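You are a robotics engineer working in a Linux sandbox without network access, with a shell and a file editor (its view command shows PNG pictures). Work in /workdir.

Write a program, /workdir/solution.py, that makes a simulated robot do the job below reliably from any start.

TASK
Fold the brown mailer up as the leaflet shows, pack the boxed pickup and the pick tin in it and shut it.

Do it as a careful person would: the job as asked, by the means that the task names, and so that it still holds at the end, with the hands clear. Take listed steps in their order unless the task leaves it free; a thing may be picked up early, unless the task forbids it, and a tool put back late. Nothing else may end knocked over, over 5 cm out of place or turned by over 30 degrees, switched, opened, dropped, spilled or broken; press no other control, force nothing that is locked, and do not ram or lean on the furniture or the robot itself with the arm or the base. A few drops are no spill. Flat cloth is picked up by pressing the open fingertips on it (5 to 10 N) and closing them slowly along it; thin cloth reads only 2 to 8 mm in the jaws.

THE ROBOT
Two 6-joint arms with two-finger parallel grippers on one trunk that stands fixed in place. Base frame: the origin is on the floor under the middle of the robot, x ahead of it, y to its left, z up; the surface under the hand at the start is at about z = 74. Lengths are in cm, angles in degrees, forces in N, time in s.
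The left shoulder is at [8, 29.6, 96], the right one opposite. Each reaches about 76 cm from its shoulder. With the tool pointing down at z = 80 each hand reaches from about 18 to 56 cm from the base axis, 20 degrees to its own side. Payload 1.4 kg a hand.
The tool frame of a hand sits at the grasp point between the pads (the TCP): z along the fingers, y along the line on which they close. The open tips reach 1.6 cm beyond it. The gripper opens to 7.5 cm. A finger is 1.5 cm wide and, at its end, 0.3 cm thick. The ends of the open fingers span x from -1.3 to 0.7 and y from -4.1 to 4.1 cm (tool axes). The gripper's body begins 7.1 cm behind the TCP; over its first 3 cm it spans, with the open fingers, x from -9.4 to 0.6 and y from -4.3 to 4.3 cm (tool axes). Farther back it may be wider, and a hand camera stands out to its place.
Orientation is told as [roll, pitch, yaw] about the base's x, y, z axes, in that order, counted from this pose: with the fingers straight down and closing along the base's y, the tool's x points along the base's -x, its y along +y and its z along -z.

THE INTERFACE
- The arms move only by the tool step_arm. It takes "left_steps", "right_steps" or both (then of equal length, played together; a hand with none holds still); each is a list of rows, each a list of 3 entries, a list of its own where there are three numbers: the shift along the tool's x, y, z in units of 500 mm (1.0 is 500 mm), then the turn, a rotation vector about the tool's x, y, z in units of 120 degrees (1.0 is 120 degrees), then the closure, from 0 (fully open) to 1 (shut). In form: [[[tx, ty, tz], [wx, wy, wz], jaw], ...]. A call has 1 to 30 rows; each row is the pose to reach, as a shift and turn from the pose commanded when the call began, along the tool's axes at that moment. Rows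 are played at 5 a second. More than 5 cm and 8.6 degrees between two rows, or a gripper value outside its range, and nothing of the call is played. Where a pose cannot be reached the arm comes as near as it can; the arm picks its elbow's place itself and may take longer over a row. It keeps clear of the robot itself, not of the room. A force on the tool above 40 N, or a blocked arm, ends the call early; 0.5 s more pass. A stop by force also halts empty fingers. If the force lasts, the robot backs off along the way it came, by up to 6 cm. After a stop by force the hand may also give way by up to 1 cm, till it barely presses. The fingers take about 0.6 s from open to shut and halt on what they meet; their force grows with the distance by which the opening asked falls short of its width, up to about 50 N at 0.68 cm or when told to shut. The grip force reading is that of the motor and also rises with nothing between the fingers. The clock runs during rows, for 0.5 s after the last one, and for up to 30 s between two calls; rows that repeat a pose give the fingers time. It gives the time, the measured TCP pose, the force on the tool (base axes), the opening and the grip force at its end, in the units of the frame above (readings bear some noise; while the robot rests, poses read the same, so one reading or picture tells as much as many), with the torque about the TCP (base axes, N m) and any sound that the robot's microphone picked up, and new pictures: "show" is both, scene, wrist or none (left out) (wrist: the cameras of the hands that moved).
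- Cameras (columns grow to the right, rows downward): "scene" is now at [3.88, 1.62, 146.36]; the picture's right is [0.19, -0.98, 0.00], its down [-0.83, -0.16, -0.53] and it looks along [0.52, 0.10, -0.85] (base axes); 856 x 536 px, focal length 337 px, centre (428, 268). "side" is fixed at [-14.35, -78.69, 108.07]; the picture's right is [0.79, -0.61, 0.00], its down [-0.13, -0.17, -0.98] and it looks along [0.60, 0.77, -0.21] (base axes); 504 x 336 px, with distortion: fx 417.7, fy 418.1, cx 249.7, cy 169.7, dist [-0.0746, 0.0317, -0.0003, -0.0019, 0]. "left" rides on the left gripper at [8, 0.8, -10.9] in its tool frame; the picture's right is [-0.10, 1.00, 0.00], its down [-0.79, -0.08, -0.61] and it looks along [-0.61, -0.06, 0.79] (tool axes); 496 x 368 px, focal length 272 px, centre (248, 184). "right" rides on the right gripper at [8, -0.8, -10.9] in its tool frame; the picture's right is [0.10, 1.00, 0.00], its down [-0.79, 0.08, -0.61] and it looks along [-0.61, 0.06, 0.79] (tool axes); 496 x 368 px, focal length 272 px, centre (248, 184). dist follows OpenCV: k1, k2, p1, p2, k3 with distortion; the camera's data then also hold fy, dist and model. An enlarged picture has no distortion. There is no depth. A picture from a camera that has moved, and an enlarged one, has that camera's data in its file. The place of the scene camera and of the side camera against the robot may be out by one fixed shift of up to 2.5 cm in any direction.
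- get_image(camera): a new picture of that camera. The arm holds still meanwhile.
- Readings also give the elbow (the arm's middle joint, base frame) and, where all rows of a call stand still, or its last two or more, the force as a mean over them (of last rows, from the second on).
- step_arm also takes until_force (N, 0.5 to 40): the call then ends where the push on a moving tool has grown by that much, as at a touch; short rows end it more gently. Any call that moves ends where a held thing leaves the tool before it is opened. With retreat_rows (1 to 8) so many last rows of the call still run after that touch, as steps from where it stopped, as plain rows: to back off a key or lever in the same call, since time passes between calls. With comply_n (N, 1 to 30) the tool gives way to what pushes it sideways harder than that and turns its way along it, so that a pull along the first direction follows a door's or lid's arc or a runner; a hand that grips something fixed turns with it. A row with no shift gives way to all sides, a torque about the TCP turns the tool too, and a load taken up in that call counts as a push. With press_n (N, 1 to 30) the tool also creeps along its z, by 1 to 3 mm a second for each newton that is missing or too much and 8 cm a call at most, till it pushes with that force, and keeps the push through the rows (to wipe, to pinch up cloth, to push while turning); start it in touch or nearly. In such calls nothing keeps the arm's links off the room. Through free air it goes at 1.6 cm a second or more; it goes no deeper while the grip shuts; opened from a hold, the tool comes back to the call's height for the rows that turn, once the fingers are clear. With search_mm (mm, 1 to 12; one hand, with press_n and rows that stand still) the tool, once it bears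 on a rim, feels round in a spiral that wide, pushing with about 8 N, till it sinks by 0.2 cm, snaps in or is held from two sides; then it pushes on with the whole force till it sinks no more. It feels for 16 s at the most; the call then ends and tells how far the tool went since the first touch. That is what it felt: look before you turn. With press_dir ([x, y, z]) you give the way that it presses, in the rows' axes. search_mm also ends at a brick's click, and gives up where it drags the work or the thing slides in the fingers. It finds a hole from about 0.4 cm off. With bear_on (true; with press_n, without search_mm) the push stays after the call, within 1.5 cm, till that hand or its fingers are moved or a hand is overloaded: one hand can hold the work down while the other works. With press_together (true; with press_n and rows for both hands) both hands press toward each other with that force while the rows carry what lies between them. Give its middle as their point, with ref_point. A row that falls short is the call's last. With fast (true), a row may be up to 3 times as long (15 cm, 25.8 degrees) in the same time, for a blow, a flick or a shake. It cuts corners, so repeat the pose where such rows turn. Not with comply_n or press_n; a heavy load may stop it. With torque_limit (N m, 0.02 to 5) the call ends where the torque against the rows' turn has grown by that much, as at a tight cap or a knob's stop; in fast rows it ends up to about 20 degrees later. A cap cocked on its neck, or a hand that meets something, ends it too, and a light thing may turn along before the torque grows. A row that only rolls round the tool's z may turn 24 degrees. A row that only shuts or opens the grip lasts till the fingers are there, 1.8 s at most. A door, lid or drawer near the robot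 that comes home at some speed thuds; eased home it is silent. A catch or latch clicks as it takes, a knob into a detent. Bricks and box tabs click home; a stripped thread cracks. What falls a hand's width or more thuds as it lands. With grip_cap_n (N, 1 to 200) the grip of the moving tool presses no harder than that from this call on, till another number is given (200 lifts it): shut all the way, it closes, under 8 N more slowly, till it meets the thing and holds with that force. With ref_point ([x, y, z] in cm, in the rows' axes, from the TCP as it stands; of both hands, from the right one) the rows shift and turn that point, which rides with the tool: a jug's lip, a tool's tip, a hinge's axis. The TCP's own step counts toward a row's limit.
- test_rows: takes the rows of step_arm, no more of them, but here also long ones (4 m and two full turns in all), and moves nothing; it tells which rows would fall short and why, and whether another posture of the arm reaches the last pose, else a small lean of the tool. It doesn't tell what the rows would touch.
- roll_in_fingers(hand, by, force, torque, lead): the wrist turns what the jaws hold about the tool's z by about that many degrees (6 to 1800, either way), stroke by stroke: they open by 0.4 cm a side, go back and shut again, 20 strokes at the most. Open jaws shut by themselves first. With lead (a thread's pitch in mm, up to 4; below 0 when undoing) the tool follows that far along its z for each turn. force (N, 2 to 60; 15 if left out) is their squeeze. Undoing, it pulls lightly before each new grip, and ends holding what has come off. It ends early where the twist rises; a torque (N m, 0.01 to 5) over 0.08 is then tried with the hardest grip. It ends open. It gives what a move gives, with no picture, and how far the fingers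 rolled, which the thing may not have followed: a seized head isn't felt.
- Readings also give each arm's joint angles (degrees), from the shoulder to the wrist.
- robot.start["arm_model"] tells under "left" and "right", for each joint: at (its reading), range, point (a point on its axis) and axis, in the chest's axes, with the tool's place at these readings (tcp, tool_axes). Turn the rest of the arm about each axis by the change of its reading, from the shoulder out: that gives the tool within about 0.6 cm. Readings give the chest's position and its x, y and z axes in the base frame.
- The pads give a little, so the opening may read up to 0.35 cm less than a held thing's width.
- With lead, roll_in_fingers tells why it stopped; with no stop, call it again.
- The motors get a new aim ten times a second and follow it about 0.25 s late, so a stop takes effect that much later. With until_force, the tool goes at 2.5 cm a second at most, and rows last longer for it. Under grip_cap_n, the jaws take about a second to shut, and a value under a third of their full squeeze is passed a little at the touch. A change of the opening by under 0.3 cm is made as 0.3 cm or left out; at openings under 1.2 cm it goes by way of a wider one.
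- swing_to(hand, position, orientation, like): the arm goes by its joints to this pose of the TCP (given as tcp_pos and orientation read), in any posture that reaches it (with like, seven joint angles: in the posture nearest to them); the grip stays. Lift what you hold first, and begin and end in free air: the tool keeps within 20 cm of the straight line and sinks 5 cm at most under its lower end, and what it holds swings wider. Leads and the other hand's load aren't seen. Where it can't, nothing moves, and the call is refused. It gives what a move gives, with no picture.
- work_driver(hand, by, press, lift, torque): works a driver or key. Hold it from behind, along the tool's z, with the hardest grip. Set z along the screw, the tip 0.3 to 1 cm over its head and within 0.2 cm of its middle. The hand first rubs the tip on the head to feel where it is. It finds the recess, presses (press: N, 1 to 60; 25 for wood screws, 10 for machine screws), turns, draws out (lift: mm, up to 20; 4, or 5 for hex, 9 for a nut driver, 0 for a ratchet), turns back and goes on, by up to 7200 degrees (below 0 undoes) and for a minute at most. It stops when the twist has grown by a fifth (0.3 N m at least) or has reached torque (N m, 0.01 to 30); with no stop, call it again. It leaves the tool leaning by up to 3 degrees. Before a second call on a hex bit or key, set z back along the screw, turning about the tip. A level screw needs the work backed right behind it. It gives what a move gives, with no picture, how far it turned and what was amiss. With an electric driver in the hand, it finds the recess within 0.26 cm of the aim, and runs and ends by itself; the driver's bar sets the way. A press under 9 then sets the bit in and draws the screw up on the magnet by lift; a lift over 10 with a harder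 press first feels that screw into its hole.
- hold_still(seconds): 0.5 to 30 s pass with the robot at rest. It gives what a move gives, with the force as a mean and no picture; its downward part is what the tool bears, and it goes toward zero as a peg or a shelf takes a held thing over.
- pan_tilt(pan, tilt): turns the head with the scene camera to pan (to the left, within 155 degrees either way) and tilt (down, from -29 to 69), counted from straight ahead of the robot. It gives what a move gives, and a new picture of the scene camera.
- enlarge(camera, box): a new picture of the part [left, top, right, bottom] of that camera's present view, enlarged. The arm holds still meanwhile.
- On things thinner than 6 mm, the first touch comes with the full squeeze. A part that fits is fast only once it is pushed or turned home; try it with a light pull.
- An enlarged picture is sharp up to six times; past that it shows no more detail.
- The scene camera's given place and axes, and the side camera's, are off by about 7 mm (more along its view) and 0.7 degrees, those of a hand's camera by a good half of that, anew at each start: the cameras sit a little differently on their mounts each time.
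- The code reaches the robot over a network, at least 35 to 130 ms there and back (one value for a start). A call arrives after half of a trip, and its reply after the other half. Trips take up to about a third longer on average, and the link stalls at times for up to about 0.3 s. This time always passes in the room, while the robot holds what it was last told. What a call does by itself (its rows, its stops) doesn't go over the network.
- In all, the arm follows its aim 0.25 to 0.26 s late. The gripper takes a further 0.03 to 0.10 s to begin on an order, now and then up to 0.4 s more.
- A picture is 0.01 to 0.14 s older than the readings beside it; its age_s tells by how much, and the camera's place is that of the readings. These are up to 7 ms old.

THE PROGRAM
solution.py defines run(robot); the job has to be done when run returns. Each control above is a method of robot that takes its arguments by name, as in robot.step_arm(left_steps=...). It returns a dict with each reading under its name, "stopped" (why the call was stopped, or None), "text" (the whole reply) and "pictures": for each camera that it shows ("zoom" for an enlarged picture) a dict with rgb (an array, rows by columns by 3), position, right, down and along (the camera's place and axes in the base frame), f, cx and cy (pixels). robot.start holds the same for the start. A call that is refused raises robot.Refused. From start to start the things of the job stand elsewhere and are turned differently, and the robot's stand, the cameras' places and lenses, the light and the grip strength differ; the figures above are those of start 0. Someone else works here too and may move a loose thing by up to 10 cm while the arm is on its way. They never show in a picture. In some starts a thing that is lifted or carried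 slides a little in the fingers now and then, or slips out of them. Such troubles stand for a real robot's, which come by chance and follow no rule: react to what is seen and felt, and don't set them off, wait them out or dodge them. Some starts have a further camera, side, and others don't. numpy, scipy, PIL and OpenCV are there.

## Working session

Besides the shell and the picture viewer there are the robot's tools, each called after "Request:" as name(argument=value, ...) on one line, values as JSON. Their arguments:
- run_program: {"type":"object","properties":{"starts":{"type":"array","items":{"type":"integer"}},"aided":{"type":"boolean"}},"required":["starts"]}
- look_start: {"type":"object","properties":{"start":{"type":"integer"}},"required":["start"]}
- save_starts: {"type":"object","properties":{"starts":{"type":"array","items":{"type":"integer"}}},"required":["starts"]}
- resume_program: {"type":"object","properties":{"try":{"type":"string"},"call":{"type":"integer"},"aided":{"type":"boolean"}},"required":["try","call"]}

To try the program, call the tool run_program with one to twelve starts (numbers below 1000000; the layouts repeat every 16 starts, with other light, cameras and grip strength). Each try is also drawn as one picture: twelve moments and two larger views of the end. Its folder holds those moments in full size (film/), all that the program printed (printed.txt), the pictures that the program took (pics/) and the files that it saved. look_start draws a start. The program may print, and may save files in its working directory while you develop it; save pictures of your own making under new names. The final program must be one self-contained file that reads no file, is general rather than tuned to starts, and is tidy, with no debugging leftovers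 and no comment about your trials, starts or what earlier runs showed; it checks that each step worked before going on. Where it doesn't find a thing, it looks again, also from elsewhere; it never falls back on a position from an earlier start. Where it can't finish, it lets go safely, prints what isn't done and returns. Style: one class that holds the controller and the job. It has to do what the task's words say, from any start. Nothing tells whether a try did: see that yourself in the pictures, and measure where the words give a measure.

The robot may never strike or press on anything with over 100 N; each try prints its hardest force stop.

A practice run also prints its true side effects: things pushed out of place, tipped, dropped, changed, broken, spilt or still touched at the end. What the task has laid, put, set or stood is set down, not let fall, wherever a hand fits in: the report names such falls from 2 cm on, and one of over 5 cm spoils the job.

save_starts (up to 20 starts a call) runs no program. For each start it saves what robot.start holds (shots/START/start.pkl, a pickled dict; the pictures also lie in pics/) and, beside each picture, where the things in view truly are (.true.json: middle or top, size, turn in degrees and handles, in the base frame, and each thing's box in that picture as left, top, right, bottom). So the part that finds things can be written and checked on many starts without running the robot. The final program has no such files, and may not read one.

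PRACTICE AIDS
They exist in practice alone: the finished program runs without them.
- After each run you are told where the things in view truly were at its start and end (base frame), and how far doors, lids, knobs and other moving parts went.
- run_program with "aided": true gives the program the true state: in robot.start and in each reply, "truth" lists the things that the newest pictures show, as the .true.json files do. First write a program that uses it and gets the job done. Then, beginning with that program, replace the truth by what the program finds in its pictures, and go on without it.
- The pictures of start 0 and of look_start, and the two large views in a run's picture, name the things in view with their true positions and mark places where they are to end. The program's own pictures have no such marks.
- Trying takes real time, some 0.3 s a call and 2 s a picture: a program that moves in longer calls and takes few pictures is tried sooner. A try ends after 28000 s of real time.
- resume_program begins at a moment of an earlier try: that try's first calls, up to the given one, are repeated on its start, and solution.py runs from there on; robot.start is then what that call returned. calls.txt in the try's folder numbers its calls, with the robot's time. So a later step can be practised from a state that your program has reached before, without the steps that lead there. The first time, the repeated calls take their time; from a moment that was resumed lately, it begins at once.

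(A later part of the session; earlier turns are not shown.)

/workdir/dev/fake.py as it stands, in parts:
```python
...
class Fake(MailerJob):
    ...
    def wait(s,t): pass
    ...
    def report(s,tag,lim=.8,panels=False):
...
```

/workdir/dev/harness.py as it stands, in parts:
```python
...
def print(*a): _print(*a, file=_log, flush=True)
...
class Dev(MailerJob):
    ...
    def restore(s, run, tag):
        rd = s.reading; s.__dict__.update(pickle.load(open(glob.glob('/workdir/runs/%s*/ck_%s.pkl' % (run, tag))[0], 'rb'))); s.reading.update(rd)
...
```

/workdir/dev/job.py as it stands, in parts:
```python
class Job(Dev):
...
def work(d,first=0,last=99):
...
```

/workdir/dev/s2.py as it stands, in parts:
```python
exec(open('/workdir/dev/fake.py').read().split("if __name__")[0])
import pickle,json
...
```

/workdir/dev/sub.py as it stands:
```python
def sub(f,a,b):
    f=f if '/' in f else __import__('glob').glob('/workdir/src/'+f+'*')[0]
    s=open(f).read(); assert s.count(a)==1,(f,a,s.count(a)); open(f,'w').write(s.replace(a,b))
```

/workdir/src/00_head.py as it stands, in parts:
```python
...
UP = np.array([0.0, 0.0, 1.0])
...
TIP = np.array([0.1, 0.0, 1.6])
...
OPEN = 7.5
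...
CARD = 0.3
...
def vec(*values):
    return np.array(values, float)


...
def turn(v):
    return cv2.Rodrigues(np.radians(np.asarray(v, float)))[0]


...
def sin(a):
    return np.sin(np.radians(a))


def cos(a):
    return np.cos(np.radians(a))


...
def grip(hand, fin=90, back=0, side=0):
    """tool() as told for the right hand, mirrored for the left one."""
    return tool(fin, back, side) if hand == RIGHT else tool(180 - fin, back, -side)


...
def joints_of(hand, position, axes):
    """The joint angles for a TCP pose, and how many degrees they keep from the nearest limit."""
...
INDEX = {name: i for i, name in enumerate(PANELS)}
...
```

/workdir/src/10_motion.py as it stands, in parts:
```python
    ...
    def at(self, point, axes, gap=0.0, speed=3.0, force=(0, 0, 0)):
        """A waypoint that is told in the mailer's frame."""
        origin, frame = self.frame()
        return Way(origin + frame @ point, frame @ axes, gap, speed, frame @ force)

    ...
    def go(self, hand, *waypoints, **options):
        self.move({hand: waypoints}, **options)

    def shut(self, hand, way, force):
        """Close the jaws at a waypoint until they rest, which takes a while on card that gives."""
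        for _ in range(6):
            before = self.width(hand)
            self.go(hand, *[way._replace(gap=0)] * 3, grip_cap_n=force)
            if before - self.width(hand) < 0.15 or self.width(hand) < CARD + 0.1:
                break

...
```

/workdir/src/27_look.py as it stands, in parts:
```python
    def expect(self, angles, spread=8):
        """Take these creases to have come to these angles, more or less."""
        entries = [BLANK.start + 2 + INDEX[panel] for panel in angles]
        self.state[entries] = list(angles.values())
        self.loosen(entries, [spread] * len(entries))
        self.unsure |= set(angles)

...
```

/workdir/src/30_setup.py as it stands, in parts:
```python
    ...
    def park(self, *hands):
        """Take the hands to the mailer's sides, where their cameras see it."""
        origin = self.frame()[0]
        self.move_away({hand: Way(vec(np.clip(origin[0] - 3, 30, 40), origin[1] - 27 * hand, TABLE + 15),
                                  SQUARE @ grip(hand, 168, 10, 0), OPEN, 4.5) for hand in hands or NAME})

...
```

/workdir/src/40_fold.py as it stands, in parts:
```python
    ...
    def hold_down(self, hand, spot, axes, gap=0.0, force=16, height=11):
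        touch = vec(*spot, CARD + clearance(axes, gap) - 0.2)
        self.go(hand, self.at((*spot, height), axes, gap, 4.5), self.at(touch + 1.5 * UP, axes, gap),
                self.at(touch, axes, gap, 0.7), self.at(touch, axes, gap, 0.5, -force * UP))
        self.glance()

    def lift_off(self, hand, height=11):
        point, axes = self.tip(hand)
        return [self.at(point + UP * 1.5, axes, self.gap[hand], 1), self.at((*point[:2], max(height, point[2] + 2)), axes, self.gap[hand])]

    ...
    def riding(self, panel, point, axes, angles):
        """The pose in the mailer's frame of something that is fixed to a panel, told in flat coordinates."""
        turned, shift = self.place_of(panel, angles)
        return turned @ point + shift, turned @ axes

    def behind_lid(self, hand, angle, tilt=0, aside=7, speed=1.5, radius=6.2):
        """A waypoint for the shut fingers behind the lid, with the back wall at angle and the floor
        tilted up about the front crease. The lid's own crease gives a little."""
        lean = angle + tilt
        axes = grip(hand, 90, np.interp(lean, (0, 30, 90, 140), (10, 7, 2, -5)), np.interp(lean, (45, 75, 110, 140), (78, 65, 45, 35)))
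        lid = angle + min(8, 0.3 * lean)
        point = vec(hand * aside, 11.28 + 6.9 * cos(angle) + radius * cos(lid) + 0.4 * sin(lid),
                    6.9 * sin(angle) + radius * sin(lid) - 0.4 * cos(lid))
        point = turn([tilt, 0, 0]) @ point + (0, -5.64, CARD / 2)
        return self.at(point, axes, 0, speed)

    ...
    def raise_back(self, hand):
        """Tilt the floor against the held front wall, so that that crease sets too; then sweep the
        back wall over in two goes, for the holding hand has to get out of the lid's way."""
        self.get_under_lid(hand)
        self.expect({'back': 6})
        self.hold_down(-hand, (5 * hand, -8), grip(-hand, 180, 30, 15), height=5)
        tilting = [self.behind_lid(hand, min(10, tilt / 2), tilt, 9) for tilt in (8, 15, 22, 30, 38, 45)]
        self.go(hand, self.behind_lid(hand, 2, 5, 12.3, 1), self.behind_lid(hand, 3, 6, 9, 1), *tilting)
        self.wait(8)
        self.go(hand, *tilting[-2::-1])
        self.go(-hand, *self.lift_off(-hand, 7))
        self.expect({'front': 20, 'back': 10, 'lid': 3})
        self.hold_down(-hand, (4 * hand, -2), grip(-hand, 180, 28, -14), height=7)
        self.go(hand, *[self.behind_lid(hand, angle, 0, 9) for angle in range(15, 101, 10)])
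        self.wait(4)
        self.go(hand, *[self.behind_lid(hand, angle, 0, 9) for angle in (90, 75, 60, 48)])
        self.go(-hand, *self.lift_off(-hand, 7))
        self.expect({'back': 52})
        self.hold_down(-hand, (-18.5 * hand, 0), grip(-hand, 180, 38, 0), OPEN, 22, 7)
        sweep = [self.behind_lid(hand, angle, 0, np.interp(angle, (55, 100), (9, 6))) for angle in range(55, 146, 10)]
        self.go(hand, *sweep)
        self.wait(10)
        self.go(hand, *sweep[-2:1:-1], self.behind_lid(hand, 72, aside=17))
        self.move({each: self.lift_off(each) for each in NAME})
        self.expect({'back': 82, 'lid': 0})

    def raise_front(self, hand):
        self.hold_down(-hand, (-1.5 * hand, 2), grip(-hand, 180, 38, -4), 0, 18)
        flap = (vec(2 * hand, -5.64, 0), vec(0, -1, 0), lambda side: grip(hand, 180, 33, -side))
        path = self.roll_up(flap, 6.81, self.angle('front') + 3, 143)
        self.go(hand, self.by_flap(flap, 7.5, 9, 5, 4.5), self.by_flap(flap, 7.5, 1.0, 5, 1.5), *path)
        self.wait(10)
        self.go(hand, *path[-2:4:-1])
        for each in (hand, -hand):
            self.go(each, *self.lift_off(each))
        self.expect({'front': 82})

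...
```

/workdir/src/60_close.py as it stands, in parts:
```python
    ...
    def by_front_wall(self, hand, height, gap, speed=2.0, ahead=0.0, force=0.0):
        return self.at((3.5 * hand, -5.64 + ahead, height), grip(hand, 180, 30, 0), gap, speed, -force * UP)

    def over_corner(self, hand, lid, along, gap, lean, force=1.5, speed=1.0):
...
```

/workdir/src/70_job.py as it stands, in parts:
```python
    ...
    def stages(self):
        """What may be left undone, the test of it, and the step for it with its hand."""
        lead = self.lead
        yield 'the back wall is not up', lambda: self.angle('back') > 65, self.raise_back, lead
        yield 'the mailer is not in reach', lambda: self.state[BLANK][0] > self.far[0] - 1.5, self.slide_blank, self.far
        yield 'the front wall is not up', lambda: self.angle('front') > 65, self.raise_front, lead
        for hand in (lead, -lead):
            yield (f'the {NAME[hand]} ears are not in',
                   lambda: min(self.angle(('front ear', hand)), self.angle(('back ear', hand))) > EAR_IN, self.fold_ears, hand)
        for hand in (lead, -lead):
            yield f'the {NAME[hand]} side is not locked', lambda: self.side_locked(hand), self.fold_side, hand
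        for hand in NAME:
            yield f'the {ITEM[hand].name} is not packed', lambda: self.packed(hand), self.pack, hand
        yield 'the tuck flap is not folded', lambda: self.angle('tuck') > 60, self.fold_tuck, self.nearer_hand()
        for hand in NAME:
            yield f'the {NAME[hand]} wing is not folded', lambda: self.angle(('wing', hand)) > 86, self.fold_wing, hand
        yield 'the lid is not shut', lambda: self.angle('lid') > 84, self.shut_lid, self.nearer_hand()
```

```bash
cd /workdir
cat dev/geo.py; cat dev/fake.py
```

```text
exec(open('/workdir/src/00_head.py').read())
from scipy.spatial import cKDTree
np.set_printoptions(precision=1, suppress=True, linewidth=170)
def short(n): return n if isinstance(n, str) else 'RL'[n[1] < 0] + ''.join(w[0] for w in n[0].split())
def hand_points(hand, gap):
    """tool-frame points (from the TIP) with radii and part names"""
    P=[]
    for h in np.arange(0,8.8,.5):
        lo=np.interp(h,(0,1,3,5,6.5,8.7),(-.5,-1.4,-3.5,-6.5,-10,-9.4)); t=np.interp(h,(0,7.5),(.3,2.3))
        for x in np.linspace(lo,.7,int((.7-lo)/.6)+2):
            for s in (1,-1):
                for y in (gap/2,min(gap/2+t,4.3)): P.append((x-.1,s*y,-h,0,0 if h<1.6 else 1))
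    for h in (8.7,9.7,10.7,11.7):
        for x in np.linspace(-9.4,.6,11):
            for y in np.linspace(-4.3,4.3,9): P.append((x,y,-h,0,2))
    for h in np.arange(13,19,1.5): P.append((-4.34,0,-h,3.6,3))
    for s in np.linspace(0,1,6): P.append((-1+9*s,-.8*hand*s,-15+2.5*s,.6,4))
    P.append((8,-.8*hand,-12.5,2.1,4))
    return np.array(P)
PART=['tip','finger','body','wrist','camera','arm']
def world(hand, place, point, axes, gap):
    o,F=vec(place[0],place[1],TABLE),turn([0,0,place[2]]); tip=o+F@point; A=F@axes
    H=hand_points(hand,gap); pts=tip+H[:,:3]@A.T; q,slack=joints_of(hand,tip-A@TIP,A)
    d=vec(cos(q[0]),sin(q[0]),0); L=lambda a:d*sin(a)+UP*cos(a)
    e=shoulder(hand)+2*d+UPPER_ARM*L(q[1]); w=e+FOREARM*L(q[2]); w2=w+WRIST_LINK*L(q[3])
    arm=np.vstack([np.linspace(e,w,9),np.linspace(w,w2,3),[w2+k*L(q[3]-90) for k in (3,6)]])
    return np.vstack([pts,arm]),np.r_[H[:,3],[3.6]*14],np.r_[H[:,4],[5]*14].astype(int),q,slack
def blank_of(place, angles):
    b=np.r_[place,np.zeros(len(PANELS)-1)]
    for n,a in angles.items(): b[2+INDEX[n]]=a
    return b
def place_of(panel, angles):
    t,s=shape_of(blank_of((0,0,0),angles)); return t[INDEX[panel]],s[INDEX[panel]]-TABLE*UP
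def riding(panel,point,axes,angles):
    t,s=place_of(panel,angles); return t@point+s,t@axes
def panel_dist(i,shape,pts):
    l=(pts-shape[1][i])@shape[0][i]; c=OUTLINE[i][:,:2]; a=np.roll(c,-1,0)-c
    rel=l[:,None,:2]-c; cr=a[:,0]*rel[...,1]-a[:,1]*rel[...,0]; ins=(cr>0).all(1)|(cr<0).all(1)
    t=np.clip((rel*a).sum(2)/(a*a).sum(1),0,1); dd=np.linalg.norm(rel-t[...,None]*a,axis=2).min(1)
    return np.hypot(np.where(ins,0,dd),l[:,2])-.15
def check(place, angles, hands, skip=(), lim=1.5):
    """hands: {hand:(point,axes,gap)}; returns list of (clearance, what) under lim"""
    out=[]; shape=shape_of(blank_of(place,angles)); W={h:world(h,place,*v) for h,v in hands.items()}
    for h,(p,r,part,q,slack) in W.items():
        n='RL'[h<0]
        out.append((slack/5,n+':ik%s'%q.round().astype(int)))
        m=part>1; d=p[m,2]-TABLE-r[m]; out.append((d.min()-.5,n+':table/'+PART[part[m][d.argmin()]]))
        e=np.maximum(np.c_[p[:,0]-16,np.abs(p[:,1])-39,p[:,2]-90],0); d=np.linalg.norm(e,axis=1)-r; out.append((d.min(),n+':deck/'+PART[part[d.argmin()]]))
        for i,name in enumerate(PANELS):
            if (h,name) in skip: m=part>1
            else: m=part>=0
            if abs(shape[0][i][2,2]-1)<1e-3 and shape[1][i][2]<TABLE+.2: continue
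            d=panel_dist(i,shape,p[m])-r[m]; out.append((d.min(),n+':'+short(name)+'/'+PART[part[m][d.argmin()]]))
    if len(W)==2:
        a,b=W[RIGHT],W[LEFT]; d=np.linalg.norm(a[0][:,None]-b[0],axis=2)-a[1][:,None]-b[1]; i,j=np.unravel_index(d.argmin(),d.shape)
        out.append((d.min()-1,'hands:'+PART[a[2][i]]+'/'+PART[b[2][j]]))
    return sorted(o for o in out if o[0]<lim)
def show(o): return ' '.join('%s=%.1f'%(w,c) for c,w in o)
def best(place, cases, hand, options, other=None, skip=(), top=4, gap=0):
    """cases: [(point, angles)]; options: (fin,back,side) list"""
    out=[]
    for o in options:
        worst=[]
        for p,a in cases:
            hs={hand:(np.array(p,float),grip(hand,*o),gap)}
            if other: hs[-hand]=other
            r=[x for x in check(place,a,hs,skip,9) if not x[1].startswith('RL'[hand>0]+':')]
            worst.append(r[0])
            if r[0][0]<-1.5: break
        out.append((min(worst),o))
    out.sort(key=lambda x:-x[0][0])
    for (c,w),o in out[:top]: print('   ',o,'%.1f'%c,w)
import glob,sys
exec(''.join(open(f).read() for f in sorted(glob.glob('/workdir/src/[0-8]*.py'))))
g=open('/workdir/dev/geo.py').read(); exec(g[g.index('from scipy'):])
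class Fake(MailerJob):
    def __init__(s,place):
        s.state=np.zeros(BLANK.stop); s.doubt=np.eye(BLANK.stop); s.state[54:57]=place; s.gap={1:7.5,-1:7.5}; s.carrying=False; s.rows=[]
        s.command={h:(vec(32,-30*h,92),tool(0)) for h in NAME}; s.park(); s.rows=[]
    def read_pose(s,h): return s.free.get(h,s.command[h]) if hasattr(s,'free') else s.command[h]
    def width(s,h): return ITEM[h].width if s.gap[h]==0 else s.gap[h]
    def wait(s,t): pass
    def glance(s): pass
    def locate(s,h): s.stand_back(); return vec(42,s.state[55]-44*h,-20*h)
    def wrist_view(s,h): pass
    def find_item(s,h,v): return vec(42,s.state[55]-44*h,-20*h)
    def move(s,paths,**o):
        rows={h:s.rows_to(h,[w._replace(force=(0,0,0)) for w in ws]) for h,ws in paths.items()}
        for i in range(max(map(len,rows.values()))):
            for h,r in rows.items(): p,a,g=r[min(i,len(r)-1)]; s.command[h]=p,a; s.gap[h]=g
            s.rows.append((s.state[BLANK].copy(),{h:(*s.command[h],s.gap[h]) for h in NAME},list(rows),sys._getframe(1).f_lineno if sys._getframe(1).f_code.co_name not in('go','move_away') else sys._getframe(2).f_lineno,sys._getframe(1).f_code.co_name if sys._getframe(1).f_code.co_name not in('go','move_away') else sys._getframe(2).f_code.co_name))
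    def report(s,tag,lim=.8,panels=False):
        worst={}
        for b,hs,moving,line,fn in s.rows:
            o,F=vec(b[0],b[1],TABLE),turn([0,0,b[2]]); H={h:((p+a@TIP-o)@F,F.T@a,g) for h,(p,a,g) in hs.items()}
            for c,w in check(b[:3],{n:b[2+INDEX[n]] for n in list(PANELS)[1:] if panels},H,(),lim):
                k=w.split('[')[0]
                if not panels and not any(t in k for t in('ik','deck','table','hands')): continue
                if panels=='park' and fn not in('park','stand_back','hold_down') and not any(t in k for t in('ik','deck','table','hands')): continue
                if c<worst.get((fn,k),(9,))[0]: worst[fn,k]=c,w
            for h,v in H.items():
                p,r,*_=world(h,b[:3],*v); s.pts.append(np.c_[(p-o)@F,r])
        print(' ',tag,'; '.join('%s %s=%.1f'%(f,w,c) for (f,k),(c,w) in worst.items())); s.rows=[]
if __name__=='__main__':
    for near,far,y,lead in eval(sys.argv[1]):
        print(near,far,y,lead); d=Fake((near,y,-90)); d.pts=[]; d.lead=lead; d.far=vec(far,y,-90); P={}
        d.stand_back(); d.park(); d.report('stand')
        for t,done,step,*a in d.stages():
            if step==d.slide_blank: P['near']=np.vstack(d.pts); d.pts=[]
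            step(*a)
            if step==d.slide_blank: d.state[54]=far
            d.park(); d.report(step.__name__+str(a[0]),panels='park' if len(sys.argv)>2 else False)
            if step==d.fold_side: P['far']=np.vstack(d.pts)
        if len(sys.argv)>2:
            for k,p in P.items():
                z=p[:,2]-p[:,3]
                for lim in (2.5,3.7): q=p[z<lim]; print(k,'z<',lim,'X',(q[:,0]-q[:,3]).min().round(),(q[:,0]+q[:,3]).max().round(),'Y',(q[:,1]-q[:,3]).min().round(),(q[:,1]+q[:,3]).max().round())
                for lim in (10,25): print(k,'maxY z<',lim,[int(np.max((p[:,1]+p[:,3])[(z<lim)&(np.abs(p[:,0]-x)<2.5+p[:,3])],initial=-99)) for x in range(-40,41,5)])
```

View /workdir/runs/086_start13/film.png

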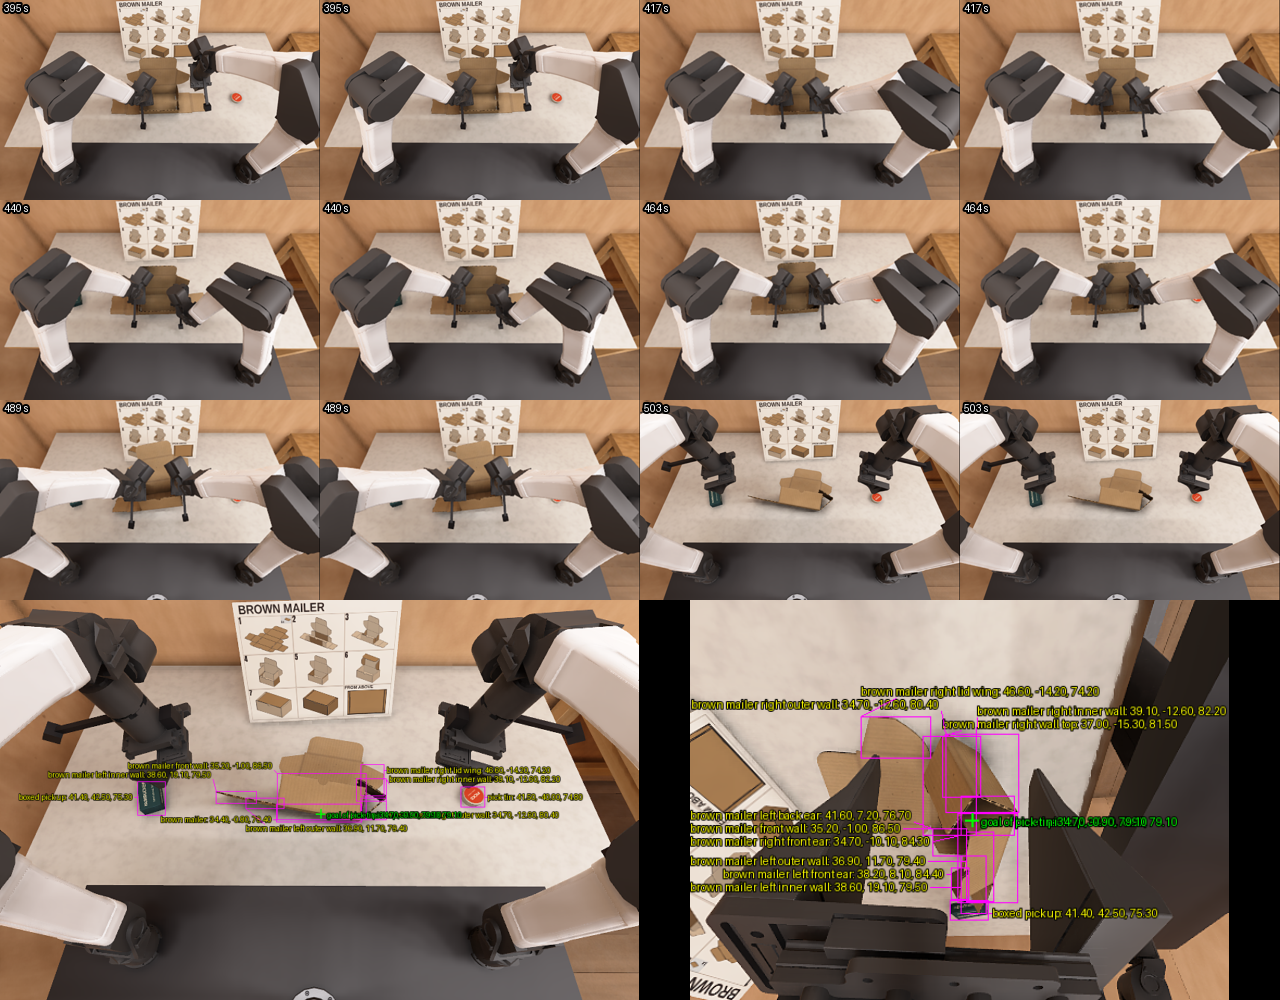

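```bash
cd /workdir; for f in runs/0[678]*/ck_[1-7].txt; do echo -n "$f $(cat $f); "; done | fold -w 4000; echo; head -c 1500 runs/086_start13/calls.txt; echo; cat runs/073_start13/log.txt | cut -c1-200 | head -30
```

```text
runs/066_start13/ck_1.txt ; runs/066_start5/ck_1.txt ; runs/067_start13/ck_1.txt CALL 103; runs/067_start5/ck_1.txt CALL 103; runs/068_start1/ck_1.txt CALL 148; runs/068_start1/ck_2.txt CALL 184; runs/068_start1/ck_3.txt CALL 196; runs/068_start1/ck_4.txt CALL 212; runs/068_start1/ck_5.txt CALL 232; runs/068_start1/ck_6.txt CALL 252; runs/068_start13/ck_1.txt CALL 106; runs/068_start13/ck_2.txt CALL 142; runs/068_start13/ck_3.txt CALL 154; runs/068_start13/ck_4.txt CALL 170; runs/068_start13/ck_5.txt CALL 190; runs/068_start13/ck_6.txt CALL 210; runs/068_start5/ck_1.txt CALL 107; runs/068_start5/ck_2.txt CALL 143; runs/068_start5/ck_3.txt CALL 143; runs/068_start5/ck_4.txt CALL 159; runs/068_start5/ck_5.txt CALL 179; runs/068_start5/ck_6.txt CALL 199; runs/069_start12/ck_1.txt CALL 92; runs/069_start12/ck_2.txt CALL 125; runs/069_start13/ck_1.txt CALL 102; runs/069_start13/ck_2.txt CALL 135; runs/069_start13/ck_3.txt CALL 147; runs/069_start13/ck_4.txt CALL 160; runs/069_start13/ck_5.txt CALL 177; runs/069_start13/ck_6.txt CALL 194; runs/069_start13/ck_7.txt CALL 240; runs/070_start13/ck_6.txt CALL 194; runs/071_start13/ck_6.txt CALL 194; runs/072_start13/ck_6.txt CALL 194; runs/079_start13/ck_6.txt CALL 206; runs/080_start13/ck_6.txt CALL 206; runs/081_start13/ck_6.txt CALL 206; runs/081_start13/ck_7.txt CALL 271; runs/082_start13/ck_6.txt CALL 206; runs/082_start13/ck_7.txt CALL 292; runs/083_start13/ck_6.txt CALL 206; runs/083_start13/ck_7.txt CALL 280; runs/084_start13/ck_6.txt CALL 206; runs/086_start13/ck_6.txt CALL 206; 
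1 2.7 s step_arm
2 4.0 s pan_tilt
3 4.4 s enlarge
4 6.7 s step_arm
5 6.8 s get_image
6 7.0 s get_image
7 9.1 s step_arm
8 9.2 s get_image
9 9.3 s get_image
10 11.6 s step_arm
11 11.6 s get_image
12 11.8 s get_image
13 13.6 s step_arm
14 13.7 s get_image
15 13.8 s get_image
16 16.8 s step_arm
17 16.8 s get_image
18 16.9 s get_image
19 18.6 s step_arm
20 18.7 s get_image
21 18.8 s get_image
22 21.8 s step_arm
23 21.9 s get_image
24 22.1 s get_image
25 22.2 s enlarge
26 26.0 s step_arm
27 26.1 s get_image
28 27.1 s step_arm
29 27.2 s get_image
30 29.1 s step_arm
31 29.1 s get_image
32 31.0 s step_arm
33 33.6 s step_arm
34 35.1 s step_arm
35 36.7 s step_arm
36 38.7 s step_arm
37 42.3 s step_arm
38 42.4 s enlarge
39 42.6 s get_image
40 42.6 s get_image
41 46.8 s step_arm
42 46.9 s get_image
43 47.9 s step_arm
44 48.0 s get_image
45 49.0 s step_arm
46 49.1 s get_image
47 51.2 s step_arm
48 51.2 s get_image
49 53.1 s step_arm
50 55.9 s step_arm
51 58.3 s step_arm
52 59.8 s step_arm
53 61.8 s step_arm
54 65.4 s step_arm
55 65.5 s enlarge
56 65.6 s get_image
57 65.7 s get_image
58 69.9 s step_arm
59 69.9 s get_image
60 75.0 s step_arm
61 75.1 s enlarge
62 77.2 s step_arm
63 77.3 s enlarge
64 78.6 s step_arm
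65 78.7 s enlarge
66 79.8 s step_arm
67 79.8 s enlarge
68 82.2 s step_arm
69 83.7 s step_arm
70 83.8 s enlarge
71 84.0 s get_image
72 84.1 s get_image
73 87.5 s step_arm
74 87.5 s get_image
75 87.7 s get_image
76 89.7 s step_arm
77 89.8 s get_image
78 89.9 s get_image
79 92.3 s ste
sq 206
2.8 10 25 0
   209 pull:1545 L [-9.   0.1  2.9] F [-1.  0.  1.] w 0.22 front=78 back=80 Lfe=91 Lbe=91 off -0.4 -0.4 0 
   211 pull:1546 L [-9.1 -0.2  1.8] F [ 1. -1. 11.] w 0.29 front=81 back=90 Lfe=91 Lbe=90 off -0.2 -0.2 -1 
   213 pull:1547 L [-9.1 -0.2  0.7] F [-3. -4. 15.] w 0.29 front=90 back=92 Lfe=90 Lbe=90 off -0.2 -0.3 0 
2.8 20 25 0
   218 pull:1545 L [-9.  -0.   2.9] F [ 0. -0.  3.] w 0.19 front=78 back=81 Lfe=88 Lbe=88  
   220 pull:1546 L [-7.8  0.1  2.3] F [ 4. -6. 21.] w 0.19 front=82 back=83 Lfe=105 Lbe=105  
   222 pull:1547 L [-7.2  0.2  1.4] F [ 3. -8. 25.] w 0.29 front=87 back=88 Lfe=118 Lbe=120 off -0.4 0.5 3 
3.6 10 25 0
   227 pull:1545 L [-9.  -0.   3.7] F [-0. -0.  0.] w 0.06 front=78 back=81 Lfe=89 Lbe=85  
   229 pull:1546 L [-9.1 -0.2  2.9] F [-2. -7. 31.] w 0.06 front=80 back=81 Lfe=92 Lbe=86  
  STOP 230 pull:1547 stopped in row 3 (left hand): the force on the tool passed its limit a
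   231 pull:1547 L [-8.7  0.2  3.4] F [-0. -3. 16.] w 0.06 front=80 back=81 Lfe=94 Lbe=88  
```

```bash
cd /workdir; cp -r src /tmp/src_ctx10; mkdir -p old; cp -r src old/src_ctx10; python3 - <<'E'
exec(open('dev/sub.py').read())
sub('40',"lid = angle + min(8, 0.3 * lean)\n","lid = angle + np.interp(radius, (0, 6.2), (0, min(8, 0.3 * lean)))\n")
sub('40',"""    def raise_front(self, hand):
""",'''    def by_wing(self, hand, back, wing, gap, above=0.0, speed=1.5):
        """A waypoint with the end of a wing between the jaws."""
        axes = turn([-90, 0, 0]) @ grip(hand, 180, 45, 0)
        point, axes = self.riding(('wing', hand), vec(12.3 * hand, 18.2 + above, 0), axes, {'back': back, 'lid': 0, ('wing', hand): wing})
        return self.at(point, axes, gap, speed)

    def crease_back(self, hand):
        """Press the back wall nearly flat, so that it will stay upright; then straighten the pried wing,
        which would be in the way of the side."""
        self.hold_down(-hand, (-18.5 * hand, 0), grip(-hand, 180, 38, 0), OPEN, 22, 9)
        first = self.angle('back') - 10
        self.go(hand, self.behind_lid(hand, first, aside=19, speed=4.5), self.behind_lid(hand, first, aside=6, speed=3),
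                *[self.behind_lid(hand, angle, aside=6) for angle in (90, 100, 115)])
        for angle in (122, 130, 140, 150, 160, 168):
            self.go(hand, self.behind_lid(hand, angle, 0, 6, 1, -5.7 / cos(angle) - 6.9)._replace(force=-8 * UP))
        self.wait(10)
        self.go(hand, *[self.behind_lid(hand, angle, 0, 6, 1, -1.1) for angle in (160, 145, 130, 115, 100, 88)])
        self.go(hand, self.behind_lid(hand, 85, 0, 19, 3, 0))
        back, wing = 97, self.angle(('wing', hand))
        self.go(hand, self.by_wing(hand, back, wing, 4.5, 7, 4)._replace(point=self.at((19 * hand, 4, 18), np.eye(3)).point),
                self.by_wing(hand, back, wing, 4.5, 5), self.by_wing(hand, back, wing, 4.5))
        self.shut(hand, self.by_wing(hand, back, wing, 0), 40)
        self.go(hand, self.by_wing(hand, 86, 0, 0), self.by_wing(hand, 86, -15, 0), self.by_wing(hand, 86, -32, 0))
        self.wait(3)
        self.go(hand, self.by_wing(hand, 86, -15, 0), self.by_wing(hand, 86, -2, 0), *[self.by_wing(hand, 86, -2, 3)] * 3, self.by_wing(hand, 86, -2, 3, 6))
        self.go(-hand, *self.lift_off(-hand))
        self.expect({'back': 87, 'lid': 0, ('wing', hand): 0, 'front': 18})

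    def raise_front(self, hand):
''')
sub('40',"""        self.wait(10)
        self.go(hand, *path[-2:4:-1])
        for each in (hand, -hand):
            self.go(each, *self.lift_off(each))
        self.expect({'front': 82})
""","""        def on_face(angle, force):
            point = vec(2 * hand, -5.64 - 5.5 * cos(angle) - 0.4 * sin(angle), CARD / 2 + 5.5 * sin(angle) - 0.4 * cos(angle))
            return self.at(point, grip(hand, 180, 33, -30), 0, 0.6, -force * UP)

        self.go(hand, on_face(140, 10))
        self.go(-hand, *self.lift_off(-hand, 5), self.at((-14 * hand, 0, 11), grip(-hand, 180, 38, -4)))
        for angle in (150, 160, 170, 178):
            self.go(hand, on_face(angle, 10))
        self.wait(10)
        self.go(hand, *[on_face(angle, 0) for angle in (165, 150, 135, 120, 105, 90)])
        self.go(hand, *self.lift_off(hand))
        self.expect({'front': 100})
""")
sub('70',"""        yield 'the front wall is not up'""","""        yield 'the back wall is not up', lambda: self.angle('back') > 84 and self.angle(('wing', lead)) < 6, self.crease_back, lead
        yield 'the front wall is not up'""")
E
python3 - <<'E'
import sys; sys.argv=['x']
__name__='y'
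exec(open('/workdir/dev/fake.py').read())
for place in ((38,0,-90),(40,-12,-90),(38,12,-90),(40,12,-90)):
  for h in (1,-1):
    d=Fake(place); d.pts=[]; d.state[56+INDEX['back']]=83; d.state[56+INDEX['wing',h]]=13; d.state[56+INDEX['front']]=20
    d.crease_back(h); d.park(); d.report('%s %d'%(place,h)); d.raise_front(h); d.report('   front')
E
```

```text
Traceback (most recent call last):
  File "<stdin>", line 7, in <module>
  File "<string>", line 1155, in crease_back
  File "<string>", line 711, in expect
AttributeError: 'Fake' object has no attribute 'unsure'
```

```bash
cd /workdir; sed -i 's/s.carrying=False; s.rows=\[\]/s.carrying=False; s.rows=[]; s.unsure=set(); s.clicks=0/; s/    def glance(s): pass/    def glance(s): pass\n    def raised(s,h,p,a): s.expect({p:a}); return a/' dev/fake.py; cat > /tmp/f.py <<'E'
__name__='y'
exec(open('/workdir/dev/fake.py').read())
for place in ((38,0,-90),(40,-12,-90),(38,12,-90),(40,12,-90)):
  for h in (1,-1):
    d=Fake(place); d.pts=[]; d.state[56+INDEX['back']]=83; d.state[56+INDEX['wing',h]]=13; d.state[56+INDEX['front']]=20
    d.crease_back(h); d.park(); d.report('%s %d'%(place,h)); d.raise_front(h); d.report('   front')
E
python3 /tmp/f.py
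```

```text
  (38, 0, -90) 1 crease_back R:ik[  12   64   87  203  -43 -118]=-2.9
     front raise_front hands:finger/body=-0.1; raise_front hands:body/body=-0.5
  (38, 0, -90) -1 crease_back L:ik[-12  64  87 203  43 118]=-2.9
     front raise_front hands:body/finger=-0.1; raise_front hands:body/body=-0.5
  (40, -12, -90) 1 crease_back R:ik[  -2   76   76  214  -36 -134]=-7.1; park R:ik[  -5   40   91  191  -44 -100]=0.2
     front raise_front hands:finger/body=-0.1; raise_front hands:body/body=-0.5
  (40, -12, -90) -1 crease_back L:ik[-24  76  76 192  46 101]=-7.6
     front raise_front hands:body/finger=-0.1; raise_front hands:body/body=-0.5
  (38, 12, -90) 1 crease_back R:ik[  25   75   75  191  -46 -100]=-4.5
     front raise_front hands:finger/body=-0.1; raise_front hands:body/body=-0.5
  (38, 12, -90) -1 crease_back L:ik[  2  65  88 214  36 134]=-4.9
     front raise_front hands:body/finger=-0.1; raise_front hands:body/body=-0.5
  (40, 12, -90) 1 crease_back R:ik[  24   76   76  192  -46 -101]=-7.6
     front raise_front hands:finger/body=-0.1; raise_front hands:body/body=-0.5
  (40, 12, -90) -1 crease_back L:ik[  2  76  76 214  36 134]=-7.1; park L:ik[  5  40  91 191  44 100]=0.2
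     front raise_front hands:body/finger=-0.1; raise_front hands:body/body=-0.5
```

```bash
cd /workdir; cat > /tmp/f.py <<'E'
__name__='y'
exec(open('/workdir/dev/fake.py').read())
h=1
for fin,back in [(180,b) for b in (0,10,20,30,45,55,65,75,85)]+[(0,b) for b in (-20,-40,-60)]:
  out=[]
  for place in ((38,0,-90),(40,-12,-90),(38,-12,-90),(38,12,-90),(40,12,-90)):
    d=Fake(place); r=[]
    for bk,w in ((97,13),(86,0),(86,-30)):
        p,a=d.riding(('wing',h),vec(12.3,18.2,0),turn([-90,0,0])@grip(h,fin,back,0),{'back':bk,'lid':0,('wing',h):w}); w=d.at(p,a); r.append(round(joints_of(h,w.point-w.axes@TIP,w.axes)[1]))
    out.append(r)
  print(fin,back,out)
E
python3 /tmp/f.py
```

```text
180 0 [[33, 13, 14], [37, 18, 12], [39, 20, 12], [18, -26, -24], [14, -38, -36]]
180 10 [[43, 20, 11], [42, 19, 7], [44, 22, 8], [34, 6, -21], [32, -18, -33]]
180 20 [[52, 26, 7], [47, 20, 2], [48, 23, 2], [49, 21, -18], [46, 16, -31]]
180 30 [[60, 32, 2], [44, 20, -8], [44, 23, -3], [62, 33, -17], [60, 29, -30]]
180 45 [[50, 39, -10], [37, 17, -34], [37, 20, -21], [59, 47, -17], [61, 47, -32]]
180 55 [[40, 33, -25], [32, 12, -42], [31, 12, -42], [50, 38, -21], [52, 38, -36]]
180 65 [[30, 23, -41], [21, 2, -50], [21, 0, -51], [43, 29, -28], [45, 28, -44]]
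180 75 [[20, 13, -53], [9, -15, -60], [4, -17, -60], [35, 21, -41], [38, 20, -58]]
180 85 [[13, 3, -68], [-40, -42, -70], [-44, -43, -70], [7, 15, -63], [10, 15, -75]]
0 -20 [[0, 17, 5], [22, 22, -6], [23, 24, 1], [-18, 0, -14], [-17, 2, -28]]
0 -40 [[4, 23, -9], [31, 20, -28], [32, 22, -28], [-17, 2, -16], [-16, 3, -31]]
0 -60 [[3, 28, -31], [26, 10, -52], [27, 13, -40], [-24, -4, -26], [-23, -3, -42]]
```

```bash
cd /workdir; sed -i 's/((97,13),(86,0),(86,-30))/((97,13),(86,0),(115,-30),(130,-30))/; s/(0,10,20,30,45,55,65,75,85)\]+\[(0,b) for b in (-20,-40,-60)\]/(20,30,40,50)]/' /tmp/f.py; python3 /tmp/f.py
```

```text
180 20 [[52, 26, 27, 30], [47, 20, 5, 7], [48, 23, 6, 8], [49, 21, 41, 43], [46, 16, 39, 41]]
180 30 [[60, 32, 21, 24], [44, 20, -2, -2], [44, 23, -2, -1], [62, 33, 37, 39], [60, 29, 35, 37]]
180 40 [[53, 37, 14, 17], [40, 19, -11, -12], [39, 21, -11, -12], [64, 45, 32, 34], [65, 41, 31, 32]]
180 50 [[46, 38, 6, 9], [35, 15, -21, -23], [34, 16, -22, -24], [54, 43, 28, 30], [57, 42, 26, 28]]
```

```bash
cd /workdir; python3 - <<'E'
exec(open('dev/sub.py').read())
sub('40',"grip(hand, 180, 45, 0)\n","grip(hand, 180, 30, 0)\n")
sub('40',"vec(12.3 * hand, 18.2 + above, 0)","vec(12.8 * hand, 18 + above, 0)")
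sub('40',"""        self.go(hand, self.by_wing(hand, 86, 0, 0), self.by_wing(hand, 86, -15, 0), self.by_wing(hand, 86, -32, 0))
        self.wait(3)
        self.go(hand, self.by_wing(hand, 86, -15, 0), self.by_wing(hand, 86, -2, 0), *[self.by_wing(hand, 86, -2, 3)] * 3, self.by_wing(hand, 86, -2, 3, 6))
""","""        self.go(hand, *[self.by_wing(hand, *angles, 0) for angles in ((108, 5), (118, -12), (118, -30))])
        self.wait(3)
        self.go(hand, *[self.by_wing(hand, *angles, 0) for angles in ((118, -12), (105, -2), (86, -2))])
        self.go(hand, *[self.by_wing(hand, 86, -2, 3)] * 3, self.by_wing(hand, 86, -2, 3, 6))
""")
E
cat > /tmp/f.py <<'E'
__name__='y'
exec(open('/workdir/dev/fake.py').read())
for place in ((38,0,-90),(40,-12,-90),(40,12,-90)):
  for h in (1,):
    d=Fake(place); d.pts=[]; d.state[56+INDEX['back']]=83; d.state[56+INDEX['wing',h]]=13; d.state[56+INDEX['front']]=20
    d.crease_back(h); d.park(); d.report('%s %d'%(place,h))
E
python3 /tmp/f.py
cat > dev/r.py <<'E'
def run(robot):
    d=Job(robot); d.restore('069_start13','3'); d.give_up=1
    d.watch=['front','back','lid','wing']; d.watching=('crease_back','raise_front')
    work(d,3,6)
E
dev/mk r
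```

```text
  (38, 0, -90) 1 
  (40, -12, -90) 1 crease_back R:ik[-20  81  81 212 -52 -49]=-5.8
  (40, 12, -90) 1 
```

Request:
resume_program(try="086_start13", call=147, aided=true)

```text
start 13: the program ran to its end; ended at 308 s after 50 calls; force stops 0; side effects: none; picture: runs/087_start13/film.png
truly, at the start (base frame, cm): brown mailer middle [35.2, -3.3, 74.1], turned -79.0 degrees; boxed pickup middle [46.8, 24.4, 75.3], turned -12.0 degrees; brown mailer inside top [35.6, -3.2, 74.3], turned -79.0 degrees; pick tin middle [36.5, -35.6, 74.8], turned 139.0 degrees; brown mailer left outer wall middle [32.9, 9.3, 74.1], turned to -0.0 degrees (shut 90.0, open 0.0); brown mailer left wall top middle [32.2, 13.0, 74.1], turned to 0.0 degrees (shut 90.0, open 0.0); brown mailer left front ear middle [24.3, 6.4, 74.1], turned to -0.0 degrees (shut 90.0, open 0.0); brown mailer left inner wall middle [31.5, 16.6, 74.1], turned to 0.0 degrees (shut 90.0, open 0.0); brown mailer left back ear middle [41.9, 9.6, 74.1], turned to 0.0 degrees (shut 90.0, open 0.0); brown mailer front wall middle [26.3, -5.0, 74.1], turned to 0.0 degrees (shut 90.0, open 0.0); brown mailer back wall middle [44.2, -1.6, 74.1], turned to -0.0 degrees (shut 90.0, open 0.0); brown mailer right wall top middle [38.3, -19.6, 74.1], turned to 0.0 degrees (shut 90.0, open 0.0); brown mailer right inner wall middle [38.9, -23.3, 74.1], turned to 0.0 degrees (shut 90.0, open 0.0); brown mailer right front ear middle [28.5, -16.3, 74.1], turned to -0.0 degrees (shut 90.0, open 0.0); brown mailer right outer wall middle [37.6, -15.9, 74.1], turned to -0.0 degrees (shut 90.0, open 0.0); brown mailer left lid wing middle [51.0, 10.6, 74.1], turned to 0.0 degrees (shut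 90.0, open 0.0)
truly, at the end (base frame, cm): brown mailer middle [38.2, -0.3, 74.1], turned -90.0 degrees; boxed pickup middle [41.4, 42.5, 75.3], turned 20.0 degrees; brown mailer inside top [38.6, -0.3, 74.3], turned -90.0 degrees; pick tin middle [41.5, -40.0, 74.8], turned 129.0 degrees; brown mailer right lid wing middle [45.3, -11.1, 86.5], turned to -8.7 degrees (shut 90.0, open 0.0); brown mailer left lid wing middle [44.9, 10.4, 86.5], turned to -0.3 degrees (shut 90.0, open 0.0); brown mailer right inner wall middle [38.2, -20.6, 74.2], turned to 0.0 degrees (shut 90.0, open 0.0); brown mailer left inner wall middle [38.2, 20.0, 74.2], turned to 0.1 degrees (shut 90.0, open 0.0); brown mailer right wall top middle [38.2, -16.9, 74.2], turned to 0.3 degrees (shut 90.0, open 0.0); brown mailer left wall top middle [38.2, 16.3, 74.2], turned to 0.1 degrees (shut 90.0, open 0.0); brown mailer right outer wall middle [38.2, -13.1, 74.2], turned to 0.4 degrees (shut 90.0, open 0.0); brown mailer right back ear middle [45.4, -11.5, 77.3], turned to -30.0 degrees (shut 90.0, open 0.0); brown mailer right front ear middle [29.4, -11.8, 75.2], turned to 0.1 degrees (shut 90.0, open 0.0); brown mailer left outer wall middle [38.2, 12.5, 74.2], turned to 0.1 degrees (shut 90.0, open 0.0); brown mailer left front ear middle [29.4, 11.2, 75.2], turned to 0.8 degrees (shut 90.0, open 0.0); brown mailer left back ear middle [45.8, 10.6, 77.3], turned to -38.5 degrees (shut 90.0, open 0.0)
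truly, parts that move: brown mailer left outer wall turns from 90 (shut) to 0 (open) degrees: -0 at the start, -2 to 3 on the way, 0.1 at the end; brown mailer left wall top turns from 90 (shut) to 0 (open) degrees: 0 at the start, -0.4 to 0.6 on the way, 0.1 at the end; brown mailer left front ear turns from 90 (shut) to 0 (open) degrees: -0 at the start, -0 to 0.9 on the way, 0.8 at the end; brown mailer left inner wall turns from 90 (shut) to 0 (open) degrees: 0 at the start, 0 to 0.9 on the way, 0.1 at the end; brown mailer left back ear turns from 90 (shut) to 0 (open) degrees: 0 at the start, -68.9 to 0 on the way, -38.5 at the end; brown mailer front wall turns from 90 (shut) to 0 (open) degrees: 0 at the start, 0 to 45.3 on the way, 18.8 at the end; brown mailer back wall turns from 90 (shut) to 0 (open) degrees: -0 at the start, -0.1 to 159.3 on the way, 84.1 at the end; brown mailer right wall top turns from 90 (shut) to 0 (open) degrees: 0 at the start, 0 to 0.3 on the way, 0.3 at the end
```

```bash
cd /workdir; dev/l 1
```

```text
== runs/087_start13
   151 crease_back:1140 R [ 6.1 -0.  11.8] F [-0.  4.  0.] w 0.0 front=18.7 back=117.3 lid=4 Rw=13  
   153 crease_back:1143 R [7.  0.4 8.1] F [-0.  3.  0.] w 0.0 front=18.7 back=126.0 lid=4 Rw=13  
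   155 crease_back:1143 R [7.  0.8 6. ] F [ 0. -2.  1.] w 0.0 front=18.7 back=133.1 lid=4 Rw=13  
   157 crease_back:1143 R [6.7 1.  4.7] F [4. 1. 9.] w 0.0 front=18.7 back=138.5 lid=4 Rw=13  
   159 crease_back:1143 R [6.7 0.6 4.1] F [10.  4. 22.] w 0.0 front=18.7 back=143.2 lid=4 Rw=13  
   161 crease_back:1143 R [6.7 0.1 3.5] F [15.  4. 28.] w 0.0 front=18.7 back=147.6 lid=4 Rw=13  
   163 crease_back:1143 R [ 6.7 -0.3  2.8] F [17.  5. 30.] w 0.0 front=18.7 back=150.6 lid=4 Rw=13  
   166 crease_back:1145 R [6.  6.2 5.9] F [1. 1. 2.] w 0.0 front=18.7 back=98.5 lid=4 Rw=13  
   168 crease_back:1146 R [18.9  6.8  7.1] F [-2. -4.  1.] w 0.0 front=18.7 back=98.5 lid=4 Rw=13  
   170 crease_back:1148 R [12.5  3.2 12.5] F [0. 0. 2.] w 4.51 front=18.7 back=98.5 lid=4 Rw=13  
   172 crease_back:1150 R [12.6  3.3 12.3] F [-0.  2.  2.] w 0.22 front=18.7 back=98.5 lid=2 Rw=13  
   174 crease_back:1151 R [12.1  2.1 12.2] F [ 1. -2.  0.] w 0.22 front=18.7 back=98.5 lid=4 Rw=-29  
   177 crease_back:1153 R [12.7  6.9 12.6] F [-0. -4. -1.] w 0.22 front=18.7 back=98.5 lid=2 Rw=-2  
   179 crease_back:1154 R [12.8  7.1 18.4] F [ 0. -2. -1.] w 3.04 front=18.7 back=85.3 lid=2 Rw=-9  
   181 crease_back:1155 L [-18.9  -0.3  10.9] F [-1.  0. -1.] w 7.49 front=18.7 back=85.3 lid=2 Rw=-9 off -0.2 -0.1 1 
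crease_backR 186 (38.2 -0.3 -90)    back=86 Rbe=0/-30! Rw=-9 Lbe=-0/-38!
  STOP 187 hold_down:941 stopped in row 10 (left hand): the arm was blocked; the commanded pose
  upset stopped in row 10 (left hand): the arm was blocked; the commanded pose is now the measured one w 7.46 0.0
raise_frontR 195 (38.2 -0.3 -90)    Rbe=-15/-30! Lbe=-15/-38!
NOT DONE the front wall is not up
  upset the front wall is not up w 7.46 7.49
```

```bash
cd /workdir
ls runs/087_start13/film | head -20; tail -16 runs/087_start13/calls.txt; python3 - <<'E'
from PIL import Image
im=Image.open('/workdir/runs/087_start13/film.png'); im.crop((0,400,1280,1000)).save('/tmp/a.png')
E
```

```text
00_0s.png
01_17s.png
02_34s.png
03_58s.png
04_82s.png
05_98s.png
06_118s.png
07_142s.png
08_175s.png
09_222s.png
10_267s.png
11_308s.png
182 279.9 s step_arm
183 279.9 s enlarge
184 280.1 s get_image
185 280.1 s get_image
186 280.2 s enlarge
187 285.6 s step_arm
188 287.7 s step_arm
189 289.9 s step_arm
190 291.7 s step_arm
191 291.8 s enlarge
192 291.9 s get_image
193 292.0 s get_image
194 292.1 s enlarge
195 292.2 s enlarge
196 305.4 s step_arm
197 307.5 s step_arm
```

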